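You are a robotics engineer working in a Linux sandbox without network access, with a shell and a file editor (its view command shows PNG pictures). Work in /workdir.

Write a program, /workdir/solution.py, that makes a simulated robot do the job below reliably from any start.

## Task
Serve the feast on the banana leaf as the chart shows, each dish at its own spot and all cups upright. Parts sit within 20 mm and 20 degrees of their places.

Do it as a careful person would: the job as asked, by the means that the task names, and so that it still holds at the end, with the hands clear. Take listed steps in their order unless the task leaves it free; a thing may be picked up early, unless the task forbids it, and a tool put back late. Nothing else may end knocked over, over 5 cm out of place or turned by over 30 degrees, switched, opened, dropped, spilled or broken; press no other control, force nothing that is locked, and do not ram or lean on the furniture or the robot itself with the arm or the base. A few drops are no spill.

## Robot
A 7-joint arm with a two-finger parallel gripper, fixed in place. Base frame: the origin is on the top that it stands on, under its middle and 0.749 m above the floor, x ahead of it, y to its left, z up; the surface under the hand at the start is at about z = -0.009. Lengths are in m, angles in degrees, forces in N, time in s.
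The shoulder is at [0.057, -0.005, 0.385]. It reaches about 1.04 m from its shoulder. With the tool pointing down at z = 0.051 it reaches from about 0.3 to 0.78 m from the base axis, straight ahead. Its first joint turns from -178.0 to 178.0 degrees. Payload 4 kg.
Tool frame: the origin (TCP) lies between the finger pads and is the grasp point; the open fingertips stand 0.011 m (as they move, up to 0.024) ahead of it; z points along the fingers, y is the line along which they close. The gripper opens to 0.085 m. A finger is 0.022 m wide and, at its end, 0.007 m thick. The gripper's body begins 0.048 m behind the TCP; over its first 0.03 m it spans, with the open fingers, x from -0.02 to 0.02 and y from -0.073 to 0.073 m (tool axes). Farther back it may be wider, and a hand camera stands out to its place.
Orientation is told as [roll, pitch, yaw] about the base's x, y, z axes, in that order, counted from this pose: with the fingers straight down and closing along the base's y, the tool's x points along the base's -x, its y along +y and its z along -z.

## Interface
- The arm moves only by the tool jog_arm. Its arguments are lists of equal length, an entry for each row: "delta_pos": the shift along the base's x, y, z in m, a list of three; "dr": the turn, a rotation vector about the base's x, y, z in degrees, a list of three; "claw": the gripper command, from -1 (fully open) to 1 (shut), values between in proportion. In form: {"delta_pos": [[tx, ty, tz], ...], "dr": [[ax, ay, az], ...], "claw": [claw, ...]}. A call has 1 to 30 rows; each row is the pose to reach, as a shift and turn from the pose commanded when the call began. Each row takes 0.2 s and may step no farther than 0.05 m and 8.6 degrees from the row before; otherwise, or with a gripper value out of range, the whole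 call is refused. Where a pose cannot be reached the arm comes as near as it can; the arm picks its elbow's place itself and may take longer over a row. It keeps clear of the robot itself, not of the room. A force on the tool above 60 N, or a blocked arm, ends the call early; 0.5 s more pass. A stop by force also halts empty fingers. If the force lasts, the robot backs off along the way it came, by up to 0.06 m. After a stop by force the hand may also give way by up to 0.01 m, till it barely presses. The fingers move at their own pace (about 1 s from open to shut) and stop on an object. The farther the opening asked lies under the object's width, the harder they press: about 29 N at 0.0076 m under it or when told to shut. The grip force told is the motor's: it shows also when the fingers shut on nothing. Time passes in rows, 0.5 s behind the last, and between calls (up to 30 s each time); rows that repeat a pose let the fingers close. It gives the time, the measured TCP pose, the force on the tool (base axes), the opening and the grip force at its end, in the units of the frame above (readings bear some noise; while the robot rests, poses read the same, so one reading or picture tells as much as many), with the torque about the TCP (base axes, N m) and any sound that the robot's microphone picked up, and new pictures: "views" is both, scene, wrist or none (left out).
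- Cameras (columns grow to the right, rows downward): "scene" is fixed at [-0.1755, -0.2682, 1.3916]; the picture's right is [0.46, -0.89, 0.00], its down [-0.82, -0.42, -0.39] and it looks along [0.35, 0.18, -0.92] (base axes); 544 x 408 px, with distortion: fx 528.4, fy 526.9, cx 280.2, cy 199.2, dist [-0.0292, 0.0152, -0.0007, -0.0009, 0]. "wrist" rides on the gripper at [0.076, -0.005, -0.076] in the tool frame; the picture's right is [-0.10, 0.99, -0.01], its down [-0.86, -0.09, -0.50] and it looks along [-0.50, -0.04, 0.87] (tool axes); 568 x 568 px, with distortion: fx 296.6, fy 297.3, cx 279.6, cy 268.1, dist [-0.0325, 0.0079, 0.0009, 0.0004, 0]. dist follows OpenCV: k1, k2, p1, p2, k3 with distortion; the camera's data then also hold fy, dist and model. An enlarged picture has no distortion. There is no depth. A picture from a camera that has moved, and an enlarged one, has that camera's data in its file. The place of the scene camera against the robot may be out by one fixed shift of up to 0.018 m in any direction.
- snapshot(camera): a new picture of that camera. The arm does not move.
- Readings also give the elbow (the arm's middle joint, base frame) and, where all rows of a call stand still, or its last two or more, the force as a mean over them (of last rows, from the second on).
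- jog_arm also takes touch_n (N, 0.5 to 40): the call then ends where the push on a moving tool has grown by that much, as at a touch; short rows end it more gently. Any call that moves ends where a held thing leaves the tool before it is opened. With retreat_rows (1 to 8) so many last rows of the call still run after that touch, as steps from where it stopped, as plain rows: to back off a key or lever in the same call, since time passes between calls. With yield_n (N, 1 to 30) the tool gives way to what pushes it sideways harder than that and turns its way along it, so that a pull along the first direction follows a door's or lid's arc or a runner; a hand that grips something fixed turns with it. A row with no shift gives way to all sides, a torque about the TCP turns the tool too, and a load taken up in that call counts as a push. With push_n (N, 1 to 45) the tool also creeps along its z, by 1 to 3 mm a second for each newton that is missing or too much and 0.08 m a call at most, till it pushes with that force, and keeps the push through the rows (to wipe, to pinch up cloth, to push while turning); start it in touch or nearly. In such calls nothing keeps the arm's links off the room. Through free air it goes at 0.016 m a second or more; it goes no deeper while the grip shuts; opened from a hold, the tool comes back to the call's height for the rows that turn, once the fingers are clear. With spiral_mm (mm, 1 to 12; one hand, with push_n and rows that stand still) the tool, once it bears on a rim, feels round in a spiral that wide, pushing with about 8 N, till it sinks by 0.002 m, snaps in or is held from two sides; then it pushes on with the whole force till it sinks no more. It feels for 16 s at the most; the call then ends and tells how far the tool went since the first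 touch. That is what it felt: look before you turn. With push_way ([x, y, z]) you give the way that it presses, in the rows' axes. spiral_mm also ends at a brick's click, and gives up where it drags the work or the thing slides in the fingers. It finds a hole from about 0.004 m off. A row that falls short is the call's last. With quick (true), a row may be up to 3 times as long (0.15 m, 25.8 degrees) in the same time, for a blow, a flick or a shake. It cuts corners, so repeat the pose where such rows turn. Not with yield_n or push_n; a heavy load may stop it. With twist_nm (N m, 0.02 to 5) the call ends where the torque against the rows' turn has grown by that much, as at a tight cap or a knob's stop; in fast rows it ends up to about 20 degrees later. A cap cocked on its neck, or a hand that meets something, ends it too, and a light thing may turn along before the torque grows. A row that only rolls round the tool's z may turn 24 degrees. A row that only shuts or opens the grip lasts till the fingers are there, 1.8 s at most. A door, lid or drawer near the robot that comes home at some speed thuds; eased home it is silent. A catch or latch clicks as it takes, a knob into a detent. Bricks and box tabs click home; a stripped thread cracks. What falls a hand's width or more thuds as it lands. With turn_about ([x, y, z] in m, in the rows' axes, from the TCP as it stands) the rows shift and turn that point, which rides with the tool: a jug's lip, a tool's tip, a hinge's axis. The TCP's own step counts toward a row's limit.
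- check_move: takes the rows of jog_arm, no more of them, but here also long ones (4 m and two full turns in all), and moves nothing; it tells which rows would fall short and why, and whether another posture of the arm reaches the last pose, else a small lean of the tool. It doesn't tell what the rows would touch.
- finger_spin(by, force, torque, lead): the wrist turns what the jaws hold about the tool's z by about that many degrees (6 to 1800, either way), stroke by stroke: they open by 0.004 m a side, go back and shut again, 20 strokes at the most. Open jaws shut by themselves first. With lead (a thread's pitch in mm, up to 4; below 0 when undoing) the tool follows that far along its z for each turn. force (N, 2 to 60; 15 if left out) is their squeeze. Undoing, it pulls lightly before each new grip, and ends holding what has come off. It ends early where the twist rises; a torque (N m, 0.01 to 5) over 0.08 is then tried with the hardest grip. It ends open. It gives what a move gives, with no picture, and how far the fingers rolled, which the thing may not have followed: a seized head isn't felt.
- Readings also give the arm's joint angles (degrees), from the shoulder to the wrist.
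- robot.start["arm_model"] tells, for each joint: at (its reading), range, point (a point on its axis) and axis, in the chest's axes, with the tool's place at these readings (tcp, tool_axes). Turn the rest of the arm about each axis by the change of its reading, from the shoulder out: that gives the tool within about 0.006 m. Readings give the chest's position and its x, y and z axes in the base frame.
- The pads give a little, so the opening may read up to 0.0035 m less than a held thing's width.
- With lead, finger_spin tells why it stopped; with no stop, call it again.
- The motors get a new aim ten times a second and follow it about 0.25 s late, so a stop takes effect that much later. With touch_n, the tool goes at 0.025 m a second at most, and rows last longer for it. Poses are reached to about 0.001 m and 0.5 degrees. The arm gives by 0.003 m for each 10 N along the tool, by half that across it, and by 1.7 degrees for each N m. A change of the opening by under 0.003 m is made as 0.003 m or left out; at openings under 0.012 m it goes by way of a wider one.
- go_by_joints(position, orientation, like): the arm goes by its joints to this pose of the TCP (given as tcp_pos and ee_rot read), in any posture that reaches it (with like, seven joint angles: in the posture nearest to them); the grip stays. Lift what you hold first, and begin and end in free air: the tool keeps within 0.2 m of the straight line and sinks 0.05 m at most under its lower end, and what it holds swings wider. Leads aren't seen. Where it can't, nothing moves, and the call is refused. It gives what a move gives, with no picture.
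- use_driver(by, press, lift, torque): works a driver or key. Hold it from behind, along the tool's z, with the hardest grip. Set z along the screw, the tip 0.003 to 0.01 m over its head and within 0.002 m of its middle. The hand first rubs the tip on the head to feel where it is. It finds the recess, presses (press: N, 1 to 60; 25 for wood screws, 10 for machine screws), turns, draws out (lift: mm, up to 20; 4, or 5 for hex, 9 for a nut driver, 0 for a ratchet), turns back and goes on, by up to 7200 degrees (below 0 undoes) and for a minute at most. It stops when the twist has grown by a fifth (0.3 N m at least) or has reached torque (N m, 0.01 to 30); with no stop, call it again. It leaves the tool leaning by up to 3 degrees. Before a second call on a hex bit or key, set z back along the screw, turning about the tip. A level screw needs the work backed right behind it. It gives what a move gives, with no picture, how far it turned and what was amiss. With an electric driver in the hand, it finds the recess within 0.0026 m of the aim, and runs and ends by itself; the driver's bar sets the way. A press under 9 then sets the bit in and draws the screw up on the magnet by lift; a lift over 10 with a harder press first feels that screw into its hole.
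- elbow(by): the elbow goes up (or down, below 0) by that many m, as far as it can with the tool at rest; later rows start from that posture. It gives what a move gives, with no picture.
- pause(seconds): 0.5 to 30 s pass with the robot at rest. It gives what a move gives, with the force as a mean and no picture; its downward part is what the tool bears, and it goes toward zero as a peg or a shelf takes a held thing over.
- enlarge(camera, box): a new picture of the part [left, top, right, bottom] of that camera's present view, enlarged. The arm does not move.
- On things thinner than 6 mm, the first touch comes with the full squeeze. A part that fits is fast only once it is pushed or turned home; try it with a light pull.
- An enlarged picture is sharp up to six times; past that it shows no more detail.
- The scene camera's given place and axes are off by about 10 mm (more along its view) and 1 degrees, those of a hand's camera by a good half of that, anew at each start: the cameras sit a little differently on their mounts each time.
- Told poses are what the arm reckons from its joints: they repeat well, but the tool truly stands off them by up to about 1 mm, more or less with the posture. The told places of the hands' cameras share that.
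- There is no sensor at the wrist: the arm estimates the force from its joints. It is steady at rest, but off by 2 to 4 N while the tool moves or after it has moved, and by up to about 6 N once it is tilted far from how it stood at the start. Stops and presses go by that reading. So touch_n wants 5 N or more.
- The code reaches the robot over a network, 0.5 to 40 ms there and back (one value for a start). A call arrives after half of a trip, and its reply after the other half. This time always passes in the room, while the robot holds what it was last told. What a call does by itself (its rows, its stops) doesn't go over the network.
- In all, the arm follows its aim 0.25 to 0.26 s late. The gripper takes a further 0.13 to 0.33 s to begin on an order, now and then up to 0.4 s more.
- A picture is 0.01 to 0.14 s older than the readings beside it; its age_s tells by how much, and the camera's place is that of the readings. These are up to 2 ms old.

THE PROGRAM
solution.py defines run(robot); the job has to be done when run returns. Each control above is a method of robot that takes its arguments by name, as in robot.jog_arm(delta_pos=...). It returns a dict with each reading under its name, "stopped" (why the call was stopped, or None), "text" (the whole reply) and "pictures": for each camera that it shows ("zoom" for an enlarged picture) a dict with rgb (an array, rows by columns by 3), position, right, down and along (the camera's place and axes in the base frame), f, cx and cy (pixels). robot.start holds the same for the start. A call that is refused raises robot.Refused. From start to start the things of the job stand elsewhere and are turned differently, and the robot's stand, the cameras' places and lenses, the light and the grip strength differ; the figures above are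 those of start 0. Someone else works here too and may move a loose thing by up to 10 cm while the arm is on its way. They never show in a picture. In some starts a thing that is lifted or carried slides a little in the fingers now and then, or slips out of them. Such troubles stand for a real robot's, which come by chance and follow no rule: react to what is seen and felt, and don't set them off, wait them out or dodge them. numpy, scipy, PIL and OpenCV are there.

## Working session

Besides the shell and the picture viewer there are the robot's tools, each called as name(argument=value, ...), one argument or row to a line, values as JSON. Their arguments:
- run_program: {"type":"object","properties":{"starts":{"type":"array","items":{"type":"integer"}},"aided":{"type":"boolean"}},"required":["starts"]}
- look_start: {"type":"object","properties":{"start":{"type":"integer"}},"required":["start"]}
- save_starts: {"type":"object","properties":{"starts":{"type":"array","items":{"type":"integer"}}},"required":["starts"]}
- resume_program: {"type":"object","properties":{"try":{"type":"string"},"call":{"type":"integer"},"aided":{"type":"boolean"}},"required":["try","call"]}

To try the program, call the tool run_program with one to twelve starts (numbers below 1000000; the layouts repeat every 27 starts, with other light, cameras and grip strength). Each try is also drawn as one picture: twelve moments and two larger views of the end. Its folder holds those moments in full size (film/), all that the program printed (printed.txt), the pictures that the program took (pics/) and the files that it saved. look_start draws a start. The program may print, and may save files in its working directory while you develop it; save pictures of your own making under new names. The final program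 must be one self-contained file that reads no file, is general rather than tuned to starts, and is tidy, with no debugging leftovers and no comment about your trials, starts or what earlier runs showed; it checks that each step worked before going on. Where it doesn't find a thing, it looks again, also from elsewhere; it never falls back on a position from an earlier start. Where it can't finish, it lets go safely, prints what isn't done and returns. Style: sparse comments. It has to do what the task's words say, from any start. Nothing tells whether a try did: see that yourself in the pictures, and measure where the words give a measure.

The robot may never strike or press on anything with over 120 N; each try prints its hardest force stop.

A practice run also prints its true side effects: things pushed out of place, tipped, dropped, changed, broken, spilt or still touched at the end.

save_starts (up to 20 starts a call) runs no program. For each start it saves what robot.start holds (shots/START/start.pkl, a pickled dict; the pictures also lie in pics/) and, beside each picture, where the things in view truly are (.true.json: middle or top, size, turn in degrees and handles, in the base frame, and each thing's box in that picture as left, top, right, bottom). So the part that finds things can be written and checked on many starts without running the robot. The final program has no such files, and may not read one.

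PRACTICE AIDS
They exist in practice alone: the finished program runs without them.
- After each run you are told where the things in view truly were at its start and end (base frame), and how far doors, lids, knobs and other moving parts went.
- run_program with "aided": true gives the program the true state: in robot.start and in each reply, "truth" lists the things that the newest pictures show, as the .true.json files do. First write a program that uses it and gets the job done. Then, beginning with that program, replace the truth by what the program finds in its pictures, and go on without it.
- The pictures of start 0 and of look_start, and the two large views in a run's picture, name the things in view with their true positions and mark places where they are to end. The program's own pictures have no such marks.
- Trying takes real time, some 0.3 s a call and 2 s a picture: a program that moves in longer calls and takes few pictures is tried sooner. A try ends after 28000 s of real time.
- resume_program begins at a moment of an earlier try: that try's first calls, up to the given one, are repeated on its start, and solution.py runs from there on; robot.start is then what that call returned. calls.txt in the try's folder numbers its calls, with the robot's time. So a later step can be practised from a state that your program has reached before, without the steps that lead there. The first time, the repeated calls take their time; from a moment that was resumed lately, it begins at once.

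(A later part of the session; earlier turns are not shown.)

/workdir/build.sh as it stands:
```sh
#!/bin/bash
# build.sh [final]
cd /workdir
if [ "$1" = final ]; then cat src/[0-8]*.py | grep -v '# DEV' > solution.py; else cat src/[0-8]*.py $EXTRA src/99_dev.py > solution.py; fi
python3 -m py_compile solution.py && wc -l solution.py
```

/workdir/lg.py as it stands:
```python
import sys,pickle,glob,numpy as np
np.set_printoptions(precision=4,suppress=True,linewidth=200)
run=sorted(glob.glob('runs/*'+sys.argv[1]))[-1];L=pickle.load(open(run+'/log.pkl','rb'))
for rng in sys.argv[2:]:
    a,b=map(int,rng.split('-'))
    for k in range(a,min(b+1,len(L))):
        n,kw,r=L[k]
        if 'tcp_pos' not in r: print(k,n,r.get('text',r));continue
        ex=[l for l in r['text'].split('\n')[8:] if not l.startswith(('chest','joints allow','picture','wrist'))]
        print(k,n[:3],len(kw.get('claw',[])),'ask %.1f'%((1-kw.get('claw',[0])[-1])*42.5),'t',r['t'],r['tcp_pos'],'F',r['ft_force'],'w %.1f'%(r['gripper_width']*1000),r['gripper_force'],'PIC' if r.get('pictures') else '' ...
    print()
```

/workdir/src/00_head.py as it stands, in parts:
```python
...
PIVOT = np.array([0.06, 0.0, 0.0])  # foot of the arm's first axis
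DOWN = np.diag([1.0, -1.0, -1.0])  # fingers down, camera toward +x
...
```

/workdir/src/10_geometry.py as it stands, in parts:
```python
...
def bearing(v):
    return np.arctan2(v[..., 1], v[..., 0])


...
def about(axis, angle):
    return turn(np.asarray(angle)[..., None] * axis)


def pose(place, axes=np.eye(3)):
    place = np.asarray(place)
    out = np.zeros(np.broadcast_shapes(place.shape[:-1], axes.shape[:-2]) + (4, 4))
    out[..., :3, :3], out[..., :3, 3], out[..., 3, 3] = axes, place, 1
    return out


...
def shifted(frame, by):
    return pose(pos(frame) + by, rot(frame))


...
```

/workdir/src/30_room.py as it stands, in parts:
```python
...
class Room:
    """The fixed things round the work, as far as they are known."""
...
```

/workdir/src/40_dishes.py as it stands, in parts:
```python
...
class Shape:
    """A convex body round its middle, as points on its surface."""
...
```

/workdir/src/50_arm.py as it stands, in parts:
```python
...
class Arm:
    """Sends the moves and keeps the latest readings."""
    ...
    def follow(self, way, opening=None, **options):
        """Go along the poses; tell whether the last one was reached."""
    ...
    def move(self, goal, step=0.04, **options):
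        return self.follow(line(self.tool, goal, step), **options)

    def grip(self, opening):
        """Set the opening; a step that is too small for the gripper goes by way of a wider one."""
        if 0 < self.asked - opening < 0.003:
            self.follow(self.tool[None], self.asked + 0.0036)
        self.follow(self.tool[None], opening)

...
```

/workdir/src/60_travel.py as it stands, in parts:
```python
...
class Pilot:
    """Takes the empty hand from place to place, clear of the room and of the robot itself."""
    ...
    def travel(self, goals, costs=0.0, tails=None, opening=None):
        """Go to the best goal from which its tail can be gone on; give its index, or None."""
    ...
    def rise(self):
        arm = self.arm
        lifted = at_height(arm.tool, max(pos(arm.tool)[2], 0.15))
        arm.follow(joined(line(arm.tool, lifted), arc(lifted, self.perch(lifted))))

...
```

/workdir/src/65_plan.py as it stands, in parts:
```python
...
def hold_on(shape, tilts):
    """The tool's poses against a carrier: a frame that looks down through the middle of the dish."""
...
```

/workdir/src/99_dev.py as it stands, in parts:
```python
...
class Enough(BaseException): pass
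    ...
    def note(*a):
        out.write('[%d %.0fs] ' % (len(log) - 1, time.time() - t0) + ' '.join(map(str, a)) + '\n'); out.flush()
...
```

```bash
cd /workdir && python3 lg.py 019_start216 266-280 | cut -c1-170; python3 lg.py 019_start218 313-327 350-357| cut -c1-170; python3 lg.py 019_start219 148-155 216-224| cut -c1-200; grep -A9 '^\[155' runs/019_start218/dev.txt | cut -c1-150 | head -14; grep -B2 -e '^\[250.*recover' -e '^\[266.*recover' -e '^\[372.*recover' -e '^\[403.*recover' runs/019_start218/dev.txt | grep found;  grep -A14 '^\[14[5-9].*serve' runs/019_start219/dev.txt | cut -c1-120;grep -B3 -A4 '^\[194.*recover' runs/019_start219/dev.txt | cut -c1-120
```

```text
266 jog 1 ask 54.3 t 624.0 [0.4615, 0.264, 0.0278] F [0.6, 2.7, -0.9] w 54.5 0.0  joint angles: [18.1, 57.9, -8.2, 98.1, -18.5, 27.8, -65.7] | elbow: [0.4001, 0.1051, 0.6
267 jog 1 ask 57.9 t 625.2 [0.4615, 0.264, 0.0278] F [0.6, 2.6, -0.9] w 58.3 0.0  joint angles: [18.1, 57.9, -8.2, 98.1, -18.5, 27.8, -65.7] | elbow: [0.4001, 0.1051, 0.6
268 jog 1 ask 54.0 t 626.2 [0.4614, 0.2642, 0.0278] F [0.6, 2.6, -0.9] w 54.5 0.0  joint angles: [18.1, 57.9, -8.2, 98.1, -18.5, 27.8, -65.7] | elbow: [0.4001, 0.1051, 0.
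269 jog 1 ask 57.6 t 627.4 [0.4612, 0.2642, 0.028] F [0.8, 2.9, -1.8] w 57.7 0.0  joint angles: [18.1, 57.8, -8.2, 98.1, -18.5, 27.8, -65.7] | elbow: [0.4002, 0.1049, 0.6
270 jog 1 ask 53.6 t 628.6 [0.4612, 0.2643, 0.0286] F [1.4, 2.3, -2.7] w 53.6 1.6  joint angles: [18.2, 57.6, -8.2, 98.5, -18.6, 27.3, -65.7] | elbow: [0.3992, 0.105, 0.6
271 jog 30 ask 53.6 t 635.1 [0.3024, -0.0985, 0.1052] F [1.2, 2.1, -0.5] w 53.6 0.0  elbow: [0.2369, -0.1941, 0.7131]
272 jog 1 ask 53.6 t 635.9 [0.3026, -0.0985, 0.1051] F [1.2, 2.1, -0.5] w 53.6 0.1  joint angles: [-46.1, 38.8, -11.3, 135.7, -24.6, 14.6, -36.6] | elbow: [0.238, -0.1931
273 jog 1 ask 53.6 t 636.6 [0.3026, -0.0984, 0.1051] F [1.3, 2.1, -0.4] w 53.6 0.0  joint angles: [-46.1, 38.8, -11.3, 135.7, -24.6, 14.6, -36.6] | elbow: [0.238, -0.1931
274 jog 1 ask 53.6 t 637.3 [0.3026, -0.0984, 0.1051] F [1.2, 2.1, -0.4] w 53.6 0.0  joint angles: [-46.1, 38.8, -11.3, 135.7, -24.6, 14.6, -36.6] | elbow: [0.238, -0.1931
275 jog 1 ask 53.6 t 638.0 [0.3026, -0.0984, 0.1051] F [1.2, 2.1, -0.4] w 53.6 0.1  joint angles: [-46.1, 38.8, -11.3, 135.7, -24.6, 14.6, -36.6] | elbow: [0.238, -0.1931
276 jog 1 ask 53.6 t 638.8 [0.3026, -0.0984, 0.1051] F [1.1, 2.3, -0.4] w 53.6 0.0  joint angles: [-46.1, 38.8, -11.3, 135.7, -24.6, 14.6, -36.6] | elbow: [0.238, -0.1931
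277 jog 1 ask 53.6 t 639.5 [0.3026, -0.0984, 0.1051] F [1.1, 2.2, -0.6] w 53.6 0.0  joint angles: [-46.1, 38.8, -11.3, 135.7, -24.6, 14.6, -36.6] | elbow: [0.238, -0.1931
278 jog 1 ask 63.3 t 640.6 [0.3026, -0.0984, 0.1051] F [1.3, 2.1, -0.6] w 63.5 0.0  joint angles: [-46.1, 38.8, -11.3, 135.7, -24.6, 14.6, -36.6] | elbow: [0.238, -0.1931
279 jog 1 ask 63.3 t 641.3 [0.3026, -0.0984, 0.1051] F [1.2, 2.0, -0.4] w 63.5 0.2  joint angles: [-46.1, 38.8, -11.3, 135.7, -24.6, 14.6, -36.6] | elbow: [0.238, -0.1931
280 jog 1 ask 63.3 t 642.0 [0.3026, -0.0984, 0.1051] F [1.1, 2.1, -0.5] w 63.5 0.1 PIC joint angles: [-46.1, 38.8, -11.3, 135.7, -24.6, 14.6, -36.6] | elbow: [0.238, -0.1

313 jog 1 ask 35.8 t 847.2 [0.4327, -0.033, 0.0293] F [-0.5, 1.8, 0.9] w 36.0 0.1  joint angles: [-3.2, 51.0, 2.8, 120.3, -13.2, 9.2, -131.8] | elbow: [0.386, -0.024, 0.6
314 jog 1 ask 39.4 t 848.5 [0.4327, -0.033, 0.0293] F [-0.5, 1.8, 1.0] w 40.0 0.1  joint angles: [-3.2, 51.0, 2.8, 120.3, -13.2, 9.2, -131.8] | elbow: [0.386, -0.024, 0.6
315 jog 1 ask 35.4 t 849.6 [0.4327, -0.033, 0.0293] F [-0.5, 1.8, 1.0] w 36.0 0.1  joint angles: [-3.2, 51.0, 2.8, 120.3, -13.2, 9.2, -131.8] | elbow: [0.386, -0.024, 0.6
316 jog 1 ask 39.0 t 850.8 [0.4327, -0.033, 0.0293] F [-0.5, 1.8, 0.9] w 38.9 0.1  joint angles: [-3.2, 51.0, 2.8, 120.3, -13.2, 9.2, -131.8] | elbow: [0.386, -0.024, 0.6
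317 jog 1 ask 35.1 t 852.1 [0.4326, -0.033, 0.0293] F [-0.6, 1.8, 1.2] w 35.2 0.2  joint angles: [-3.2, 51.0, 2.8, 120.3, -13.2, 9.2, -131.8] | elbow: [0.386, -0.024, 0.6
318 jog 1 ask 38.7 t 853.3 [0.4326, -0.0329, 0.0293] F [-0.5, 1.8, 0.9] w 39.1 0.0  joint angles: [-3.2, 51.0, 2.8, 120.3, -13.2, 9.2, -131.8] | elbow: [0.386, -0.024, 0.
319 jog 1 ask 34.7 t 854.4 [0.4326, -0.0329, 0.0293] F [-0.5, 1.8, 1.0] w 35.5 0.9  joint angles: [-3.2, 51.0, 2.8, 120.3, -13.2, 9.2, -131.8] | elbow: [0.386, -0.024, 0.
320 jog 1 ask 38.3 t 855.6 [0.4326, -0.033, 0.0293] F [-0.5, 1.8, 0.9] w 38.4 0.0  joint angles: [-3.2, 51.0, 2.8, 120.3, -13.2, 9.2, -131.8] | elbow: [0.386, -0.024, 0.6
321 jog 1 ask 34.4 t 856.9 [0.4326, -0.0329, 0.0294] F [-0.5, 1.8, 1.3] w 34.8 0.5  joint angles: [-3.2, 50.9, 2.8, 120.3, -13.3, 9.2, -131.8] | elbow: [0.386, -0.024, 0.
322 jog 1 ask 38.0 t 858.1 [0.4326, -0.0329, 0.0293] F [-0.5, 1.8, 0.9] w 38.4 0.0  joint angles: [-3.2, 51.0, 2.8, 120.3, -13.3, 9.2, -131.8] | elbow: [0.386, -0.024, 0.
323 jog 1 ask 34.0 t 859.2 [0.4326, -0.0329, 0.0295] F [-0.6, 1.8, 1.1] w 32.9 15.4  joint angles: [-3.2, 50.9, 2.8, 120.3, -13.3, 9.2, -131.8] | elbow: [0.386, -0.024, 0
324 jog 16 ask 34.0 t 860.1 [0.4322, -0.0333, 0.0545] F [-0.8, 1.0, -1.4] w 34.3 0.0  elbow: [0.3679, -0.017, 0.6711] | stopped in row 3: the held thing left the tool; th
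325 jog 1 ask 34.0 t 860.8 [0.4321, -0.0332, 0.0545] F [-0.7, 1.0, -1.5] w 34.3 0.1  joint angles: [-2.1, 47.0, 4.1, 121.3, -13.5, 11.8, -131.7] | elbow: [0.3679, -0.017,
326 jog 1 ask 34.0 t 861.5 [0.4322, -0.0332, 0.0544] F [-0.7, 1.0, -1.5] w 34.3 0.0  joint angles: [-2.1, 47.0, 4.1, 121.3, -13.5, 11.8, -131.7] | elbow: [0.3679, -0.017,
327 jog 1 ask 34.0 t 862.3 [0.4321, -0.0332, 0.0544] F [-0.7, 1.0, -1.4] w 34.3 0.0  joint angles: [-2.1, 47.0, 4.1, 121.3, -13.5, 11.8, -131.7] | elbow: [0.3679, -0.017,

350 jog 1 ask 36.5 t 909.0 [0.432, -0.0317, 0.0305] F [0.2, -0.5, 1.9] w 36.4 0.5  joint angles: [-10.4, 51.3, -7.4, 120.3, 33.7, 10.4, -42.8] | elbow: [0.3808, -0.065, 0
351 jog 1 ask 40.1 t 910.2 [0.432, -0.0317, 0.0305] F [0.3, -0.5, 1.8] w 40.4 0.1  joint angles: [-10.4, 51.3, -7.4, 120.3, 33.7, 10.4, -42.8] | elbow: [0.382, -0.0651, 0
352 jog 1 ask 36.1 t 911.3 [0.432, -0.0317, 0.0305] F [0.3, -0.5, 2.0] w 36.7 0.4  joint angles: [-10.4, 51.3, -7.4, 120.3, 33.7, 10.4, -42.8] | elbow: [0.381, -0.0651, 0
353 jog 1 ask 39.7 t 912.5 [0.432, -0.0317, 0.0304] F [0.3, -0.5, 1.8] w 39.6 0.0  joint angles: [-10.4, 51.3, -7.4, 120.3, 33.7, 10.4, -42.8] | elbow: [0.3821, -0.065, 0
354 jog 1 ask 35.8 t 913.8 [0.432, -0.0317, 0.0305] F [0.2, -0.5, 2.2] w 36.0 1.0  joint angles: [-10.4, 51.3, -7.4, 120.3, 33.7, 10.4, -42.8] | elbow: [0.3811, -0.0648, 
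355 jog 1 ask 39.4 t 915.0 [0.432, -0.0317, 0.0305] F [0.2, -0.5, 1.7] w 39.6 0.0  joint angles: [-10.4, 51.3, -7.4, 120.3, 33.7, 10.4, -42.8] | elbow: [0.3811, -0.0648, 
356 jog 1 ask 35.4 t 916.9 [0.4321, -0.0317, 0.0307] F [0.2, -0.5, 1.8] w 44.9 1.5  joint angles: [-10.4, 51.3, -7.4, 120.3, 33.7, 10.4, -42.8] | elbow: [0.3811, -0.0648,
357 jog 16 ask 35.4 t 920.6 [0.3653, 0.1692, 0.0815] F [-1.5, 0.0, 1.3] w 35.5 1.1  elbow: [0.335, 0.0841, 0.692]

148 jog 17 ask 32.6 t 405.9 [0.4411, 0.243, 0.1129] F [0.2, 0.6, 1.0] w 32.9 0.1  elbow: [0.3412, 0.0961, 0.6831]
149 jog 1 ask 32.6 t 406.7 [0.4413, 0.243, 0.1131] F [0.3, 0.5, 1.1] w 32.9 0.0 PIC joint angles: [19.9, 45.1, -18.4, 105.1, 23.6, 33.2, -23.8] | elbow: [0.3412, 0.0961, 0.6831]
150 jog 1 ask 32.6 t 407.9 [0.444, 0.2447, 0.1133] F [-0.4, 0.8, 0.6] w 32.9 0.0  elbow: [0.3422, 0.099, 0.681]
151 jog 16 ask 32.6 t 411.6 [0.4435, 0.2454, 0.0348] F [0.6, 0.9, 0.7] w 32.9 0.0  elbow: [0.375, 0.134, 0.6301]
152 jog 1 ask 15.6 t 413.1 [0.4434, 0.2454, 0.0348] F [0.8, 1.3, 0.6] w 15.5 0.1  joint angles: [24.6, 54.4, -12.0, 104.4, 25.4, 23.9, -28.5] | elbow: [0.3731, 0.1371, 0.631]
153 jog 1 ask 15.6 t 413.9 [0.4434, 0.2454, 0.0347] F [0.8, 1.3, 0.7] w 15.5 0.1  joint angles: [24.6, 54.4, -12.0, 104.4, 25.4, 23.9, -28.5] | elbow: [0.3731, 0.1371, 0.631]
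154 jog 1 ask 15.6 t 414.6 [0.4434, 0.2454, 0.0347] F [0.8, 1.4, 0.8] w 15.5 0.1  joint angles: [24.6, 54.4, -12.0, 104.4, 25.4, 23.9, -28.5] | elbow: [0.3731, 0.1371, 0.631]
155 jog 1 ask 15.6 t 415.3 [0.4434, 0.2454, 0.0347] F [0.8, 1.4, 0.7] w 15.5 0.0  joint angles: [24.6, 54.4, -12.0, 104.4, 25.4, 23.9, -28.5] | elbow: [0.3731, 0.1371, 0.631]

216 jog 1 ask 43.3 t 551.7 [0.4187, -0.389, 0.0345] F [0.2, -1.9, 0.9] w 43.3 0.1  joint angles: [-54.5, 59.1, -11.7, 88.1, 17.4, 34.7, 3.6] | elbow: [0.2652, -0.2968, 0.6021]
217 jog 1 ask 39.4 t 553.0 [0.4187, -0.3891, 0.0347] F [0.3, -1.9, 1.4] w 39.6 0.2  joint angles: [-54.5, 59.1, -11.7, 88.1, 17.4, 34.8, 3.6] | elbow: [0.2652, -0.2968, 0.6021]
218 jog 1 ask 43.0 t 554.2 [0.4187, -0.3891, 0.0346] F [0.3, -1.9, 1.0] w 43.3 0.0  joint angles: [-54.5, 59.1, -11.7, 88.1, 17.4, 34.8, 3.6] | elbow: [0.2652, -0.2968, 0.6021]
219 jog 1 ask 39.0 t 555.1 [0.4187, -0.3891, 0.0351] F [0.2, -1.8, 2.2] w 38.1 7.6  joint angles: [-54.5, 59.1, -11.7, 88.1, 17.4, 34.8, 3.7] | elbow: [0.2652, -0.2968, 0.6021]
220 jog 22 ask 39.0 t 555.9 [0.4195, -0.3887, 0.0562] F [0.6, -0.8, -0.8] w 44.0 1.2  elbow: [0.259, -0.2881, 0.6179] | stopped in row 3: the held thing left the tool; the commanded pose is now the me
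221 jog 2 ask 39.0 t 556.8 [0.42, -0.3895, 0.0455] F [0.2, -0.7, 1.6] w 39.6 0.6  elbow: [0.2639, -0.291, 0.6098]
222 jog 8 ask 39.0 t 558.9 [0.4194, -0.3893, 0.0407] F [0.1, -1.0, -0.8] w 39.2 8.3  elbow: [0.2649, -0.2931, 0.6059] | stopped in row 8: the force on the tool changed by as much as was asked; the com
223 jog 1 ask 48.3 t 560.0 [0.4193, -0.3893, 0.0407] F [0.2, -1.0, -0.5] w 48.5 0.0  joint angles: [-54.1, 58.4, -11.4, 88.3, 17.2, 35.1, 3.8] | elbow: [0.2649, -0.2931, 0.6059]
224 jog 5 ask 48.3 t 561.5 [0.4193, -0.3892, 0.1097] F [1.5, -0.4, 1.0] w 48.5 0.1  elbow: [0.242, -0.2709, 0.6499]

[155 347s] found jaggery payasam [0.0976 0.3679 0.0302] 1.0 0.05 False
[155 347s] recover jaggery payasam 0.27
[155 347s] travel 0.18 False [ 1.34  0.3   0.21  0.33 -0.12  0.11]
[157 352s] travel 0.58 False [ 1.45  0.32  0.22 -0.08 -0.05  0.89]
[159 357s] found jaggery payasam [0.1826 0.4064 0.0307] 0.99 0.34 False
[159 357s] --- serve lime 0 [-0.0053  0.3605  0.0148]
[159 357s] travel 0.69 False [1.75 0.37 0.11 0.   0.   0.34]
[160 361s] route 0.63 best 0.38 tilt 0 z 0.082 gaps [1.] [0.0195]
[161 363s] found jaggery payasam [0.0984 0.3649 0.0298] 0.99 0.05 False
[161 363s] recover jaggery payasam 0.27
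[161 363s] travel 0.26 False [ 1.34  0.3   0.21  0.33 -0.12  0.11]
[163 368s] travel 0.64 False [ 1.45  0.32  0.22 -0.08 -0.05  0.89]
[250 585s] found milk payasam [0.2998 0.1413 0.0318] 0.85 0.08 False
[266 620s] found pappadam [0.136  0.4184 0.0122] 0.99 0.09 False
[372 803s] found milk payasam [0.3213 0.1268 0.0324] 0.77 0.01 False
[403 858s] found jaggery payasam [0.1711 0.3435 0.0298] 0.97 0.05 False
[146 368s] --- serve chunk 0 [0.4423 0.2436 0.0168]
[146 368s] travel 0.77 False [ 0.57  0.45  0.11  0.   -0.   -0.06]
[148 373s] route 0.73 best 0.48 tilt 0 z 0.087 gaps [0.0075] [0.0167]
[155 381s] pick failed chunk None 0.0155 0.0 (np.float64(0.0007645843604476936), np.float64(0.004046681428692007))
[157 382s] recover chunk 0.27
[157 382s] travel 0.03 False [ 0.46  0.38  0.2   0.27 -0.04  0.1 ]
[159 387s] travel 0.05 False [ 0.69  0.38  0.2  -0.24 -0.04 -0.12]
[161 391s] found chunk [0.3765 0.1897 0.0161] 0.96 0.33 False
[161 391s] --- serve chunk 1 [0.3765 0.1897 0.0168]
[161 392s] travel 0.47 False [ 0.54  0.37  0.11  0.   -0.    0.04]
[162 396s] route 0.46 best 0.36 tilt 0 z 0.057 gaps [0.0161] [0.0167]
[166 402s] held chunk 0.0206 0.0156 0.0204 18.0
[168 408s] down True [-0.0002  0.0003  0.0007] [0.6, 0.5, 2.8] 17.7
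[171 412s] --- serve beans 0 [ 0.5434 -0.3115  0.023 ]
[171 413s] travel 1.56 False [-0.58  0.58  0.11  0.25  0.08 -1.26]
[188 448s] held pumpkin 0.0525 0.0475 0.0511 16.1
[191 458s] down False [0.0001 0.0005 0.0003] [0.5, -1.4, 2.8] 16.6
[194 462s] found chunk [ 0.4738 -0.3842  0.017 ] 0.8 0.02 False
[194 462s] recover chunk 0.27
[194 462s] travel 0.01 False [-0.83  0.49  0.2   0.27 -0.05  0.08]
[196 467s] travel 0.02 False [-0.65  0.49  0.2  -0.23 -0.05 -0.09]
[198 472s] found chunk [ 0.4769 -0.3898  0.0161] 0.98 0.36 False
[198 472s] --- serve fritter 0 [ 0.4195 -0.3884  0.022 ]
```

```bash
cd /workdir && for r in 014_start216 015_start216 015_start220 016_start216 017_start216; do echo == $r; wc runs/$r/dev.txt; head -c 1500 runs/$r/dev.txt; done; grep -l -i -e rice runs/00*/printed.txt
```

```text
== 014_start216
  36  786 3683 runs/014_start216/dev.txt
ask 19.9 1.1s w20.0 f1.2 | ask 23.1 1.2s w22.9 f0.1 | ask 18.6 1.2s w19.1 f29.8 |  1.0s w19.7 f6.2 |  1.0s w19.7 f5.8 |  1.0s w19.7 f5.9 |  1.1s w19.7 f5.3 |  1.0s w19.7 f5.5 |  1.0s w19.7 f6.2 | 
ask 23.1 1.2s w23.2 f0.1 | ask 18.6 1.2s w19.7 f6.3 |  1.0s w19.7 f6.0 |  1.0s w19.7 f6.3 |  1.0s w19.7 f6.5 | 
ask 23.1 1.3s w23.2 f0.1 | ask 18.6 0.9s w19.7 f6.2 |  1.0s w19.7 f6.5 |  1.0s w19.7 f6.3 |  1.0s w19.7 f6.7 | 
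ask 23.1 1.3s w23.2 f0.0 | ask 18.6 0.9s w19.7 f6.1 |  1.0s w19.7 f6.7 |  1.1s w19.7 f6.8 |  1.0s w19.7 f6.6 | 
ask 22.0 1.2s w22.3 f0.0 | ask 18.6 1.2s w19.7 f6.5 |  1.0s w19.7 f6.0 |  1.1s w19.7 f6.6 |  1.0s w19.7 f6.5 | 
ask 22.6 1.2s w22.3 f0.0 | ask 18.6 1.2s w19.7 f7.0 |  1.1s w19.7 f6.4 |  1.0s w19.7 f6.6 |  1.0s w19.7 f6.8 | 
ask 24.0 1.1s w24.4 f0.0 | ask 18.6 1.2s w19.7 f6.5 |  1.0s w19.7 f7.3 |  1.0s w19.7 f6.3 |  1.0s w19.7 f6.5 | 
ask 24.6 1.0s w24.4 f0.1 | ask 18.6 0.9s w19.7 f6.2 |  1.0s w19.7 f6.4 |  1.0s w19.7 f6.3 |  1.0s w19.7 f6.4 | 
ask 25.0 1.2s w25.2 f0.0 | ask 18.6 0.9s w19.7 f6.2 |  1.0s w19.7 f6.5 |  1.1s w19.7 f7.1 |  1.0s w19.7 f6.1 | 
ask 26.0 0.9s w26.4 f0.1 | ask 18.6 1.1s w19.7 f6.3 |  1.0s w19.7 f6.9 |  1.1s w19.7 f6.5 |  1.0s w19.7 f6.6 | 
ask 28.0 1.1s w28.4 f0.1 | ask 18.6 1.1s w19.7 f6.6 |  1.1s w19.7 f6.3 |  1.0s w19.7 f7.1 |  1.0s w19.7 f6.5 | 
ask 32.0 1.3s w32.5 f0.1 | ask 18.6 1.2s w19.7 f7.1 |  1.0s w19.7 f7.0 |  1.0s w19.7 f6.9 |  1.0s w19.7 f6.4 | 
ask 22.8 1.3s w23.2 f0.1 | ask 19.5 1.2s w20.0 f3.0 |  1.0s w20.0 f2.8 == 015_start216
== 015_start220
== 016_start216
  48  845 3942 runs/016_start216/dev.txt
18.6 1.1s w20.0 f4.7 | 18.6 0.8s w20.0 f4.1 | 18.6 0.7s w20.0 f4.3 | 
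19.9 1.4s w20.0 f2.0 | 18.6 0.9s w20.0 f4.9 | 18.6 0.7s w20.0 f4.4 | 18.6 0.8s w20.0 f4.5 | 
18.6 1.1s w19.7 f5.8 | 18.6 0.7s w19.7 f5.9 | 18.6 0.8s w19.7 f5.8 | 
19.9 1.2s w20.3 f0.1 | 18.6 1.1s w19.7 f6.0 | 18.6 0.7s w19.7 f6.7 | 18.6 0.7s w19.7 f6.5 | 
18.3 1.1s w19.7 f6.8 | 18.3 0.7s w19.7 f6.3 | 18.3 0.8s w19.7 f6.3 | 
19.9 1.1s w20.3 f0.0 | 18.0 1.1s w19.7 f7.1 | 18.0 0.7s w19.7 f6.5 | 18.0 0.7s w19.7 f6.6 | 
18.9 1.1s w20.0 f2.5 | 18.9 0.7s w20.0 f3.4 | 18.9 0.8s w20.0 f1.9 | 
19.9 1.1s w20.0 f1.3 | 19.2 1.0s w20.0 f3.6 | 19.2 0.7s w20.0 f4.0 | 19.2 0.7s w20.0 f4.6 | 
18.0 1.9s w19.7 f3.7 | 18.0 0.6s w19.7 f9.5 STOP | 18.0 0.7s w19.7 f9.0 | 
19.9 1.1s w20.0 f0.0 | 18.7 2.1s w19.7 f16.4 STOP | 18.7 0.7s w19.7 f5.4 | 18.7 0.8s w19.7 f5.1 | 
17.9 2.0s w19.7 f8.7 | 17.9 0.7s w19.7 f7.9 | 17.9 0.7s w19.7 f8.1 | 
19.9 1.1s w20.3 f0.9 | 18.8 1.0s w19.1 f20.5 | 18.8 0.9s w26.4 f0.8 STOP | 18.8 0.7s w20.0 f3.8 | 
19.1 1.2s w20.0 f1.7 | 19.1 0.7s w20.0 f1.8 | 19.1 0.7s w20.0 f1.7 | 
19.9 1.2s w20.0 f1.0 | 18.0 1.1s w19.7 f8.0 | 18.0 0.8s w19.7 f7.8 | 18.0 0.7s w19.7 f8.0 | 
18.1 1.1s w19.7 f7.0 | 18.1 0.8s w19.7 f7.1 | 18.1 0.7s w19.7 f7.0 | 
19.9 1.4s w20.3 f1.4 | 19.1 0.9s w19.7 f14.9 | 19.1 1.1s w28.4 f0.1 STOP | 19.1 0.7s w20.0 f4.8 | 
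18.2 1.2s w20.0 f5.5 | 18.2 0.7s w20.0 f5.8 | 18.2 0.7s w20.0 f5.9 | 
19.9 1.1s w20.3 f0.0 | 19.1 1.1s w20.0 f2.5 | 19.1 0.8s w20.0 f2.4 | 19.1 0.7s w20.0 f2.0 | 
19.0 1.2s == 017_start216
runs/004_start0/printed.txt
runs/006_start0/printed.txt
runs/009_start2/printed.txtwc: runs/015_start216/dev.txt: No such file or directory
head: cannot open 'runs/015_start216/dev.txt' for reading: No such file or directory
wc: runs/015_start220/dev.txt: No such file or directory
head: cannot open 'runs/015_start220/dev.txt' for reading: No such file or directory
wc: runs/017_start216/dev.txt: No such file or directory
head: cannot open 'runs/017_start216/dev.txt' for reading: No such file or directory
```

```bash
cd /workdir && head -c 1300 runs/004_start0/printed.txt; echo; head -c 1000 runs/006_start0/printed.txt; echo; cat runs/016_start216/solution.py | tail -20 | cut -c1-200
```

```text
['thoran cup', 'curd relish cup', 'beetroot relish cup', 'avial cup', 'fried bean cup', 'pumpkin curry cup', 'ginger pickle cup', 'mango pickle cup', 'lime pickle cup', 'jaggery payasam tumbler', 'milk payasam tumbler', 'red rice mound', 'red rice mound', 'small pappadam', 'rice fritter', 'jaggery banana chunk']
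['Refused', '__class__', '__copy__', '__deepcopy__', '__delattr__', '__dict__', '__dir__', '__doc__', '__eq__', '__firstlineno__', '__format__', '__ge__', '__getattr__', '__getattribute__', '__getstate__', '__gt__', '__hash__', '__init__', '__init_subclass__', '__le__', '__lt__', '__module__', '__ne__', '__new__', '__reduce__', '__reduce_ex__', '__repr__', '__setattr__', '__sizeof__', '__static_attributes__', '__str__', '__subclasshook__', '__weakref__', '_answer', '_n', 'start']
t: 1.5
tcp_pos: [0.45, -0.0698, 0.3995]
ee_rot: [0.0, -0.2, 0.0]
ft_force: [-1.0, -1.6, 1.5]
ft_torque: [0.26, -0.05, 0.06]
gripper_width: 0.0851
gripper_force: 0.0
joint angles: [-55.9, 25.4, -67.1, 91.7, 23.8, 78.7, 166.1]
elbow: [0.1511, -0.1502, 0.7669]
joints allow a turn about the tool's z of: [360.0, -50.0]
chest position: [-0.0002, 0.0001, 0.3847]
chest axes: [[1.0, 0.0, 0.0], [0.0, 1.0, 0.0], [0.0, 0.0, 1.0]]
t: 2.8
tcp_pos: [0.2997, -0.0695, 0.4198]
ee_rot: [-0.1, 24.8, 0.0]
ft_force: [
t: 10.5
tcp_pos: [0.3801, -0.0003, 0.3004]
ee_rot: [-0.3, -0.1, 180.0]
ft_force: [-0.8, -1.6, 0.5]
ft_torque: [0.23, 0.06, 0.09]
gripper_width: 0.0851
gripper_force: 0.0
joint angles: [-3.9, 9.7, -3.8, 117.5, 0.5, 52.9, -0.2]
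elbow: [0.1301, -0.01, 0.7999]
chest position: [-0.0002, 0.0001, 0.3847]
chest axes: [[1.0, 0.0, 0.0], [0.0, 1.0, 0.0], [0.0, 0.0, 1.0]]
== thoran cup 0.051 3.7304165363311768
above 15.5 [-0.7  0.3 -0.5] F [-0.8, -0.6, 0.7] w 0.0851 0.0 [-47, 49, 10, 95, -13, 37, 11] {}
pre 17.2 [-0.7  0.3 -0.5] F [-0.8, -0.6, 0.7] w 0.0672 0.0 [-47, 49, 10, 95, -13, 37, 11] {}
down 18.6 [0.1 0.3 0. ] F [-0.6, -0.3, 1.9] w 0.0672 0.1 [-48, 56, 8, 95, -14, 30, 12] {}
ask 0.0550 19.5 [ 0.2  0.4 -0.1] F [-0.5, -0.3, 1.8] w 0.0552 0.0 [-48, 56, 8, 95, -14, 30, 12] {}
ask 0.0510 20.4 [ 0.2  0.4 -0.1] F [-0.5, -0.2, 1.8] w 0.0512 0.0 [-48, 56, 8, 95, -14, 30, 12] {}
ask 0.0470 21.3 [0.2 0.4 0.1] F [-0.6, -0.1, 2.2] w 0.0504 17.7 [-48, 56, 9, 95, -14, 30, 12] {}
ask 0.0430 22.1 [0.2 0.4 
import numpy as np
def run(robot):
    out=open('dev.txt','w');t=[robot.start['t']];rng=np.random.default_rng(1)
    def show(tag,r):
        out.write('%s %.1fs w%.1f f%.1f%s | '%(tag,r['t']-t[0],r['gripper_width']*1000,r['gripper_force'],' STOP' if r['stopped'] else ''));t[0]=r['t']
    def g(w,d=(0,0,0),a=0,quiet=False):
        r=robot.jog_arm(delta_pos=[list(d)],dr=[[0,0,a]],claw=[1-2*w/85])
        if quiet: t[0]=r['t']
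        else: show('%.1f'%w,r)
    at=np.zeros(3)
    for k in range(48):
        b=18.6 if k<4 else rng.uniform(17.8,19.3)
        if k%2: g(19.9);g(b+4.5,quiet=True)
        g(b);g(b);g(b)
        new=rng.uniform(-1,1,3)*(0.001,0.001,3)
        g(32,quiet=True);g(32,(*(new-at)[:2],0),new[2]-at[2],True);at=new
        out.write('\n')
```

```bash
cd /workdir && grep -e '^\[28[0-9].*found' -e '^\[29[0-5].*found' runs/019_start216/dev.txt; cat > tmp/x1.py <<'E'


def run(robot):
    arm = Arm(robot); room = Room(); room.clearance = lambda p: 1 + 0 * p[..., 0]; pilot = Pilot(arm, room); rng = np.random.default_rng(1)
    T = {t['name']: t for t in robot.start['truth']}
    pilot.rise()
    def rd():
        return '%.1f/%.1f%s' % (arm.opening * 1000, arm.squeeze, '!' if arm.reading['stopped'] else '')
    for name, form in (('red rice mound', 'dome'), ('small pappadam', 'ball'), ('rice fritter', 'ball')):
        if name not in T: continue
        t = T[name]; shape = Shape(form, t['size']); c = np.array(t['centre'])
        tool = pose(c, about(Z, bearing(c - PIVOT)) @ DOWN) @ hold_on(shape, np.zeros(1))[0]
        pilot.travel(shifted(tool, 0.1 * Z)[None], opening=shape.width + 0.014)
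        arm.move(tool, 0.01)
        note(name, t['size'])
        for k in range(26):
            d = rng.uniform(0.001, 0.008); ask = shape.width - d
            arm.grip(shape.width + 0.003); t0 = arm.reading['t']
            arm.grip(ask); s = ['d%.1f ask%.1f %.1fs' % (d * 1000, ask * 1000, arm.reading['t'] - t0), rd()]
            for _ in range(2): arm.grip(ask); s.append(rd())
            if k % 2:
                arm.follow([shifted(tool, 0.012 * Z), shifted(tool, 0.012 * Z + 0.012 * X), shifted(tool, 0.012 * Z)]); s += ['up', rd()]
                arm.move(tool, 0.004, touch_n=6)
            note(*s)
        arm.grip(shape.width + 0.014); arm.move(shifted(tool, 0.12 * Z))
E
EXTRA=tmp/x1.py ./build.sh
```

```text
[291 579s] found rice [0.4595 0.2673 0.0217] 0.78 0.09 False
1782 solution.py
```

run_program(
  starts=[216,219],
  aided=true,
)

```text
start 216: the program ran to its end; ended at 414 s after 403 calls; force stops 0; side effects: sadya rice1 broken; picture: runs/020_start216/film.png
truly, at the start (base frame, m): thoran cup middle [0.362, -0.402, 0.018], turned -25.0 degrees; curd relish cup middle [0.334, 0.279, 0.018], turned 165.0 degrees; beetroot relish cup middle [0.418, 0.195, 0.018], turned 64.0 degrees; avial cup middle [0.307, 0.215, 0.018], turned 159.0 degrees; fried bean cup middle [0.262, -0.225, 0.02], turned 45.0 degrees; pumpkin curry cup middle [0.561, -0.325, 0.018], turned 74.0 degrees; ginger pickle cup middle [0.446, -0.408, 0.015], turned 33.0 degrees; mango pickle cup middle [0.335, -0.301, 0.015], turned -33.0 degrees; lime pickle cup middle [0.194, 0.327, 0.015], turned 23.0 degrees; jaggery payasam tumbler middle [0.482, 0.395, 0.031], turned -11.0 degrees; milk payasam tumbler middle [0.473, -0.502, 0.031],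 turned -56.0 degrees; red rice mound middle [0.359, 0.076, 0.023], turned 17.0 degrees; red rice mound middle [0.459, 0.268, 0.021], turned 72.0 degrees; small pappadam middle [0.237, -0.491, 0.012], turned 124.0 degrees; rice fritter middle [0.455, 0.081, 0.019], turned 75.0 degrees; jaggery banana chunk middle [0.357, 0.137, 0.014], turned -22.0 degrees
truly, at the end (base frame, m): thoran cup middle [0.362, -0.402, 0.018], turned -25.0 degrees; curd relish cup middle [0.334, 0.279, 0.018], turned 165.0 degrees; beetroot relish cup middle [0.418, 0.195, 0.018], turned 64.0 degrees; avial cup middle [0.307, 0.215, 0.018], turned 159.0 degrees; fried bean cup middle [0.262, -0.225, 0.02], turned 45.0 degrees; pumpkin curry cup middle [0.561, -0.325, 0.018], turned 74.0 degrees; ginger pickle cup middle [0.446, -0.408, 0.015], turned 33.0 degrees; mango pickle cup middle [0.335, -0.301, 0.015], turned -33.0 degrees; lime pickle cup middle [0.194, 0.327, 0.015], turned 23.0 degrees; jaggery payasam tumbler middle [0.482, 0.395, 0.031], turned -11.0 degrees; milk payasam tumbler middle [0.473, -0.502, 0.031], turned -56.0 degrees; red rice mound middle [0.36, 0.076, 0.023], turned 17.0 degrees; red rice mound middle [0.465, 0.273, 0.021], turned 51.0 degrees; small pappadam middle [0.238, -0.494, 0.012], turned 125.0 degrees; rice fritter middle [0.456, 0.082, 0.019], turned 77.0 degrees; jaggery banana chunk middle [0.358, 0.137, 0.014], turned -22.0 degrees

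start 219: the program ran to its end; ended at 417 s after 405 calls; force stops 0; side effects: sadya rice1 broken; sadya fritter broken; picture: runs/020_start219/film.png
truly, at the start (base frame, m): thoran cup middle [0.306, 0.252, 0.023], turned 100.0 degrees; curd relish cup middle [0.182, -0.232, 0.023], turned 128.0 degrees; beetroot relish cup middle [0.385, 0.182, 0.023], turned -103.0 degrees; avial cup middle [0.456, -0.488, 0.023], turned 154.0 degrees; fried bean cup middle [0.542, -0.312, 0.023], turned 17.0 degrees; pumpkin curry cup middle [0.384, 0.259, 0.023], turned 102.0 degrees; ginger pickle cup middle [0.202, 0.234, 0.02], turned -171.0 degrees; mango pickle cup middle [0.33, -0.246, 0.022], turned 52.0 degrees; lime pickle cup middle [0.29, 0.343, 0.02], turned 85.0 degrees; jaggery payasam tumbler middle [0.438, 0.046, 0.038], turned -137.0 degrees; milk payasam tumbler middle [0.332, -0.502, 0.036], turned -153.0 degrees; red rice mound middle [0.446, 0.331, 0.027], turned -47.0 degrees; red rice mound middle [0.3, 0.183, 0.027], turned -173.0 degrees; small pappadam middle [0.315, -0.4, 0.017], turned 35.0 degrees; rice fritter middle [0.418, -0.389, 0.022], turned 123.0 degrees; jaggery banana chunk middle [0.443, 0.244, 0.017], turned -153.0 degrees
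truly, at the end (base frame, m): thoran cup middle [0.306, 0.252, 0.023], turned 100.0 degrees; curd relish cup middle [0.182, -0.232, 0.023], turned 128.0 degrees; beetroot relish cup middle [0.385, 0.182, 0.023], turned -103.0 degrees; avial cup middle [0.456, -0.488, 0.023], turned 154.0 degrees; fried bean cup middle [0.542, -0.312, 0.023], turned 17.0 degrees; pumpkin curry cup middle [0.384, 0.259, 0.023], turned 102.0 degrees; ginger pickle cup middle [0.202, 0.234, 0.02], turned -171.0 degrees; mango pickle cup middle [0.33, -0.246, 0.022], turned 52.0 degrees; lime pickle cup middle [0.29, 0.343, 0.02], turned 85.0 degrees; jaggery payasam tumbler middle [0.438, 0.046, 0.038], turned -137.0 degrees; milk payasam tumbler middle [0.332, -0.502, 0.036], turned -153.0 degrees; red rice mound middle [0.446, 0.331, 0.027], turned -47.0 degrees; red rice mound middle [0.306, 0.187, 0.027], turned 171.0 degrees; small pappadam middle [0.314, -0.4, 0.017], turned 37.0 degrees; rice fritter middle [0.422, -0.393, 0.022], turned 151.0 degrees; jaggery banana chunk middle [0.443, 0.244, 0.017], turned -153.0 degrees
```

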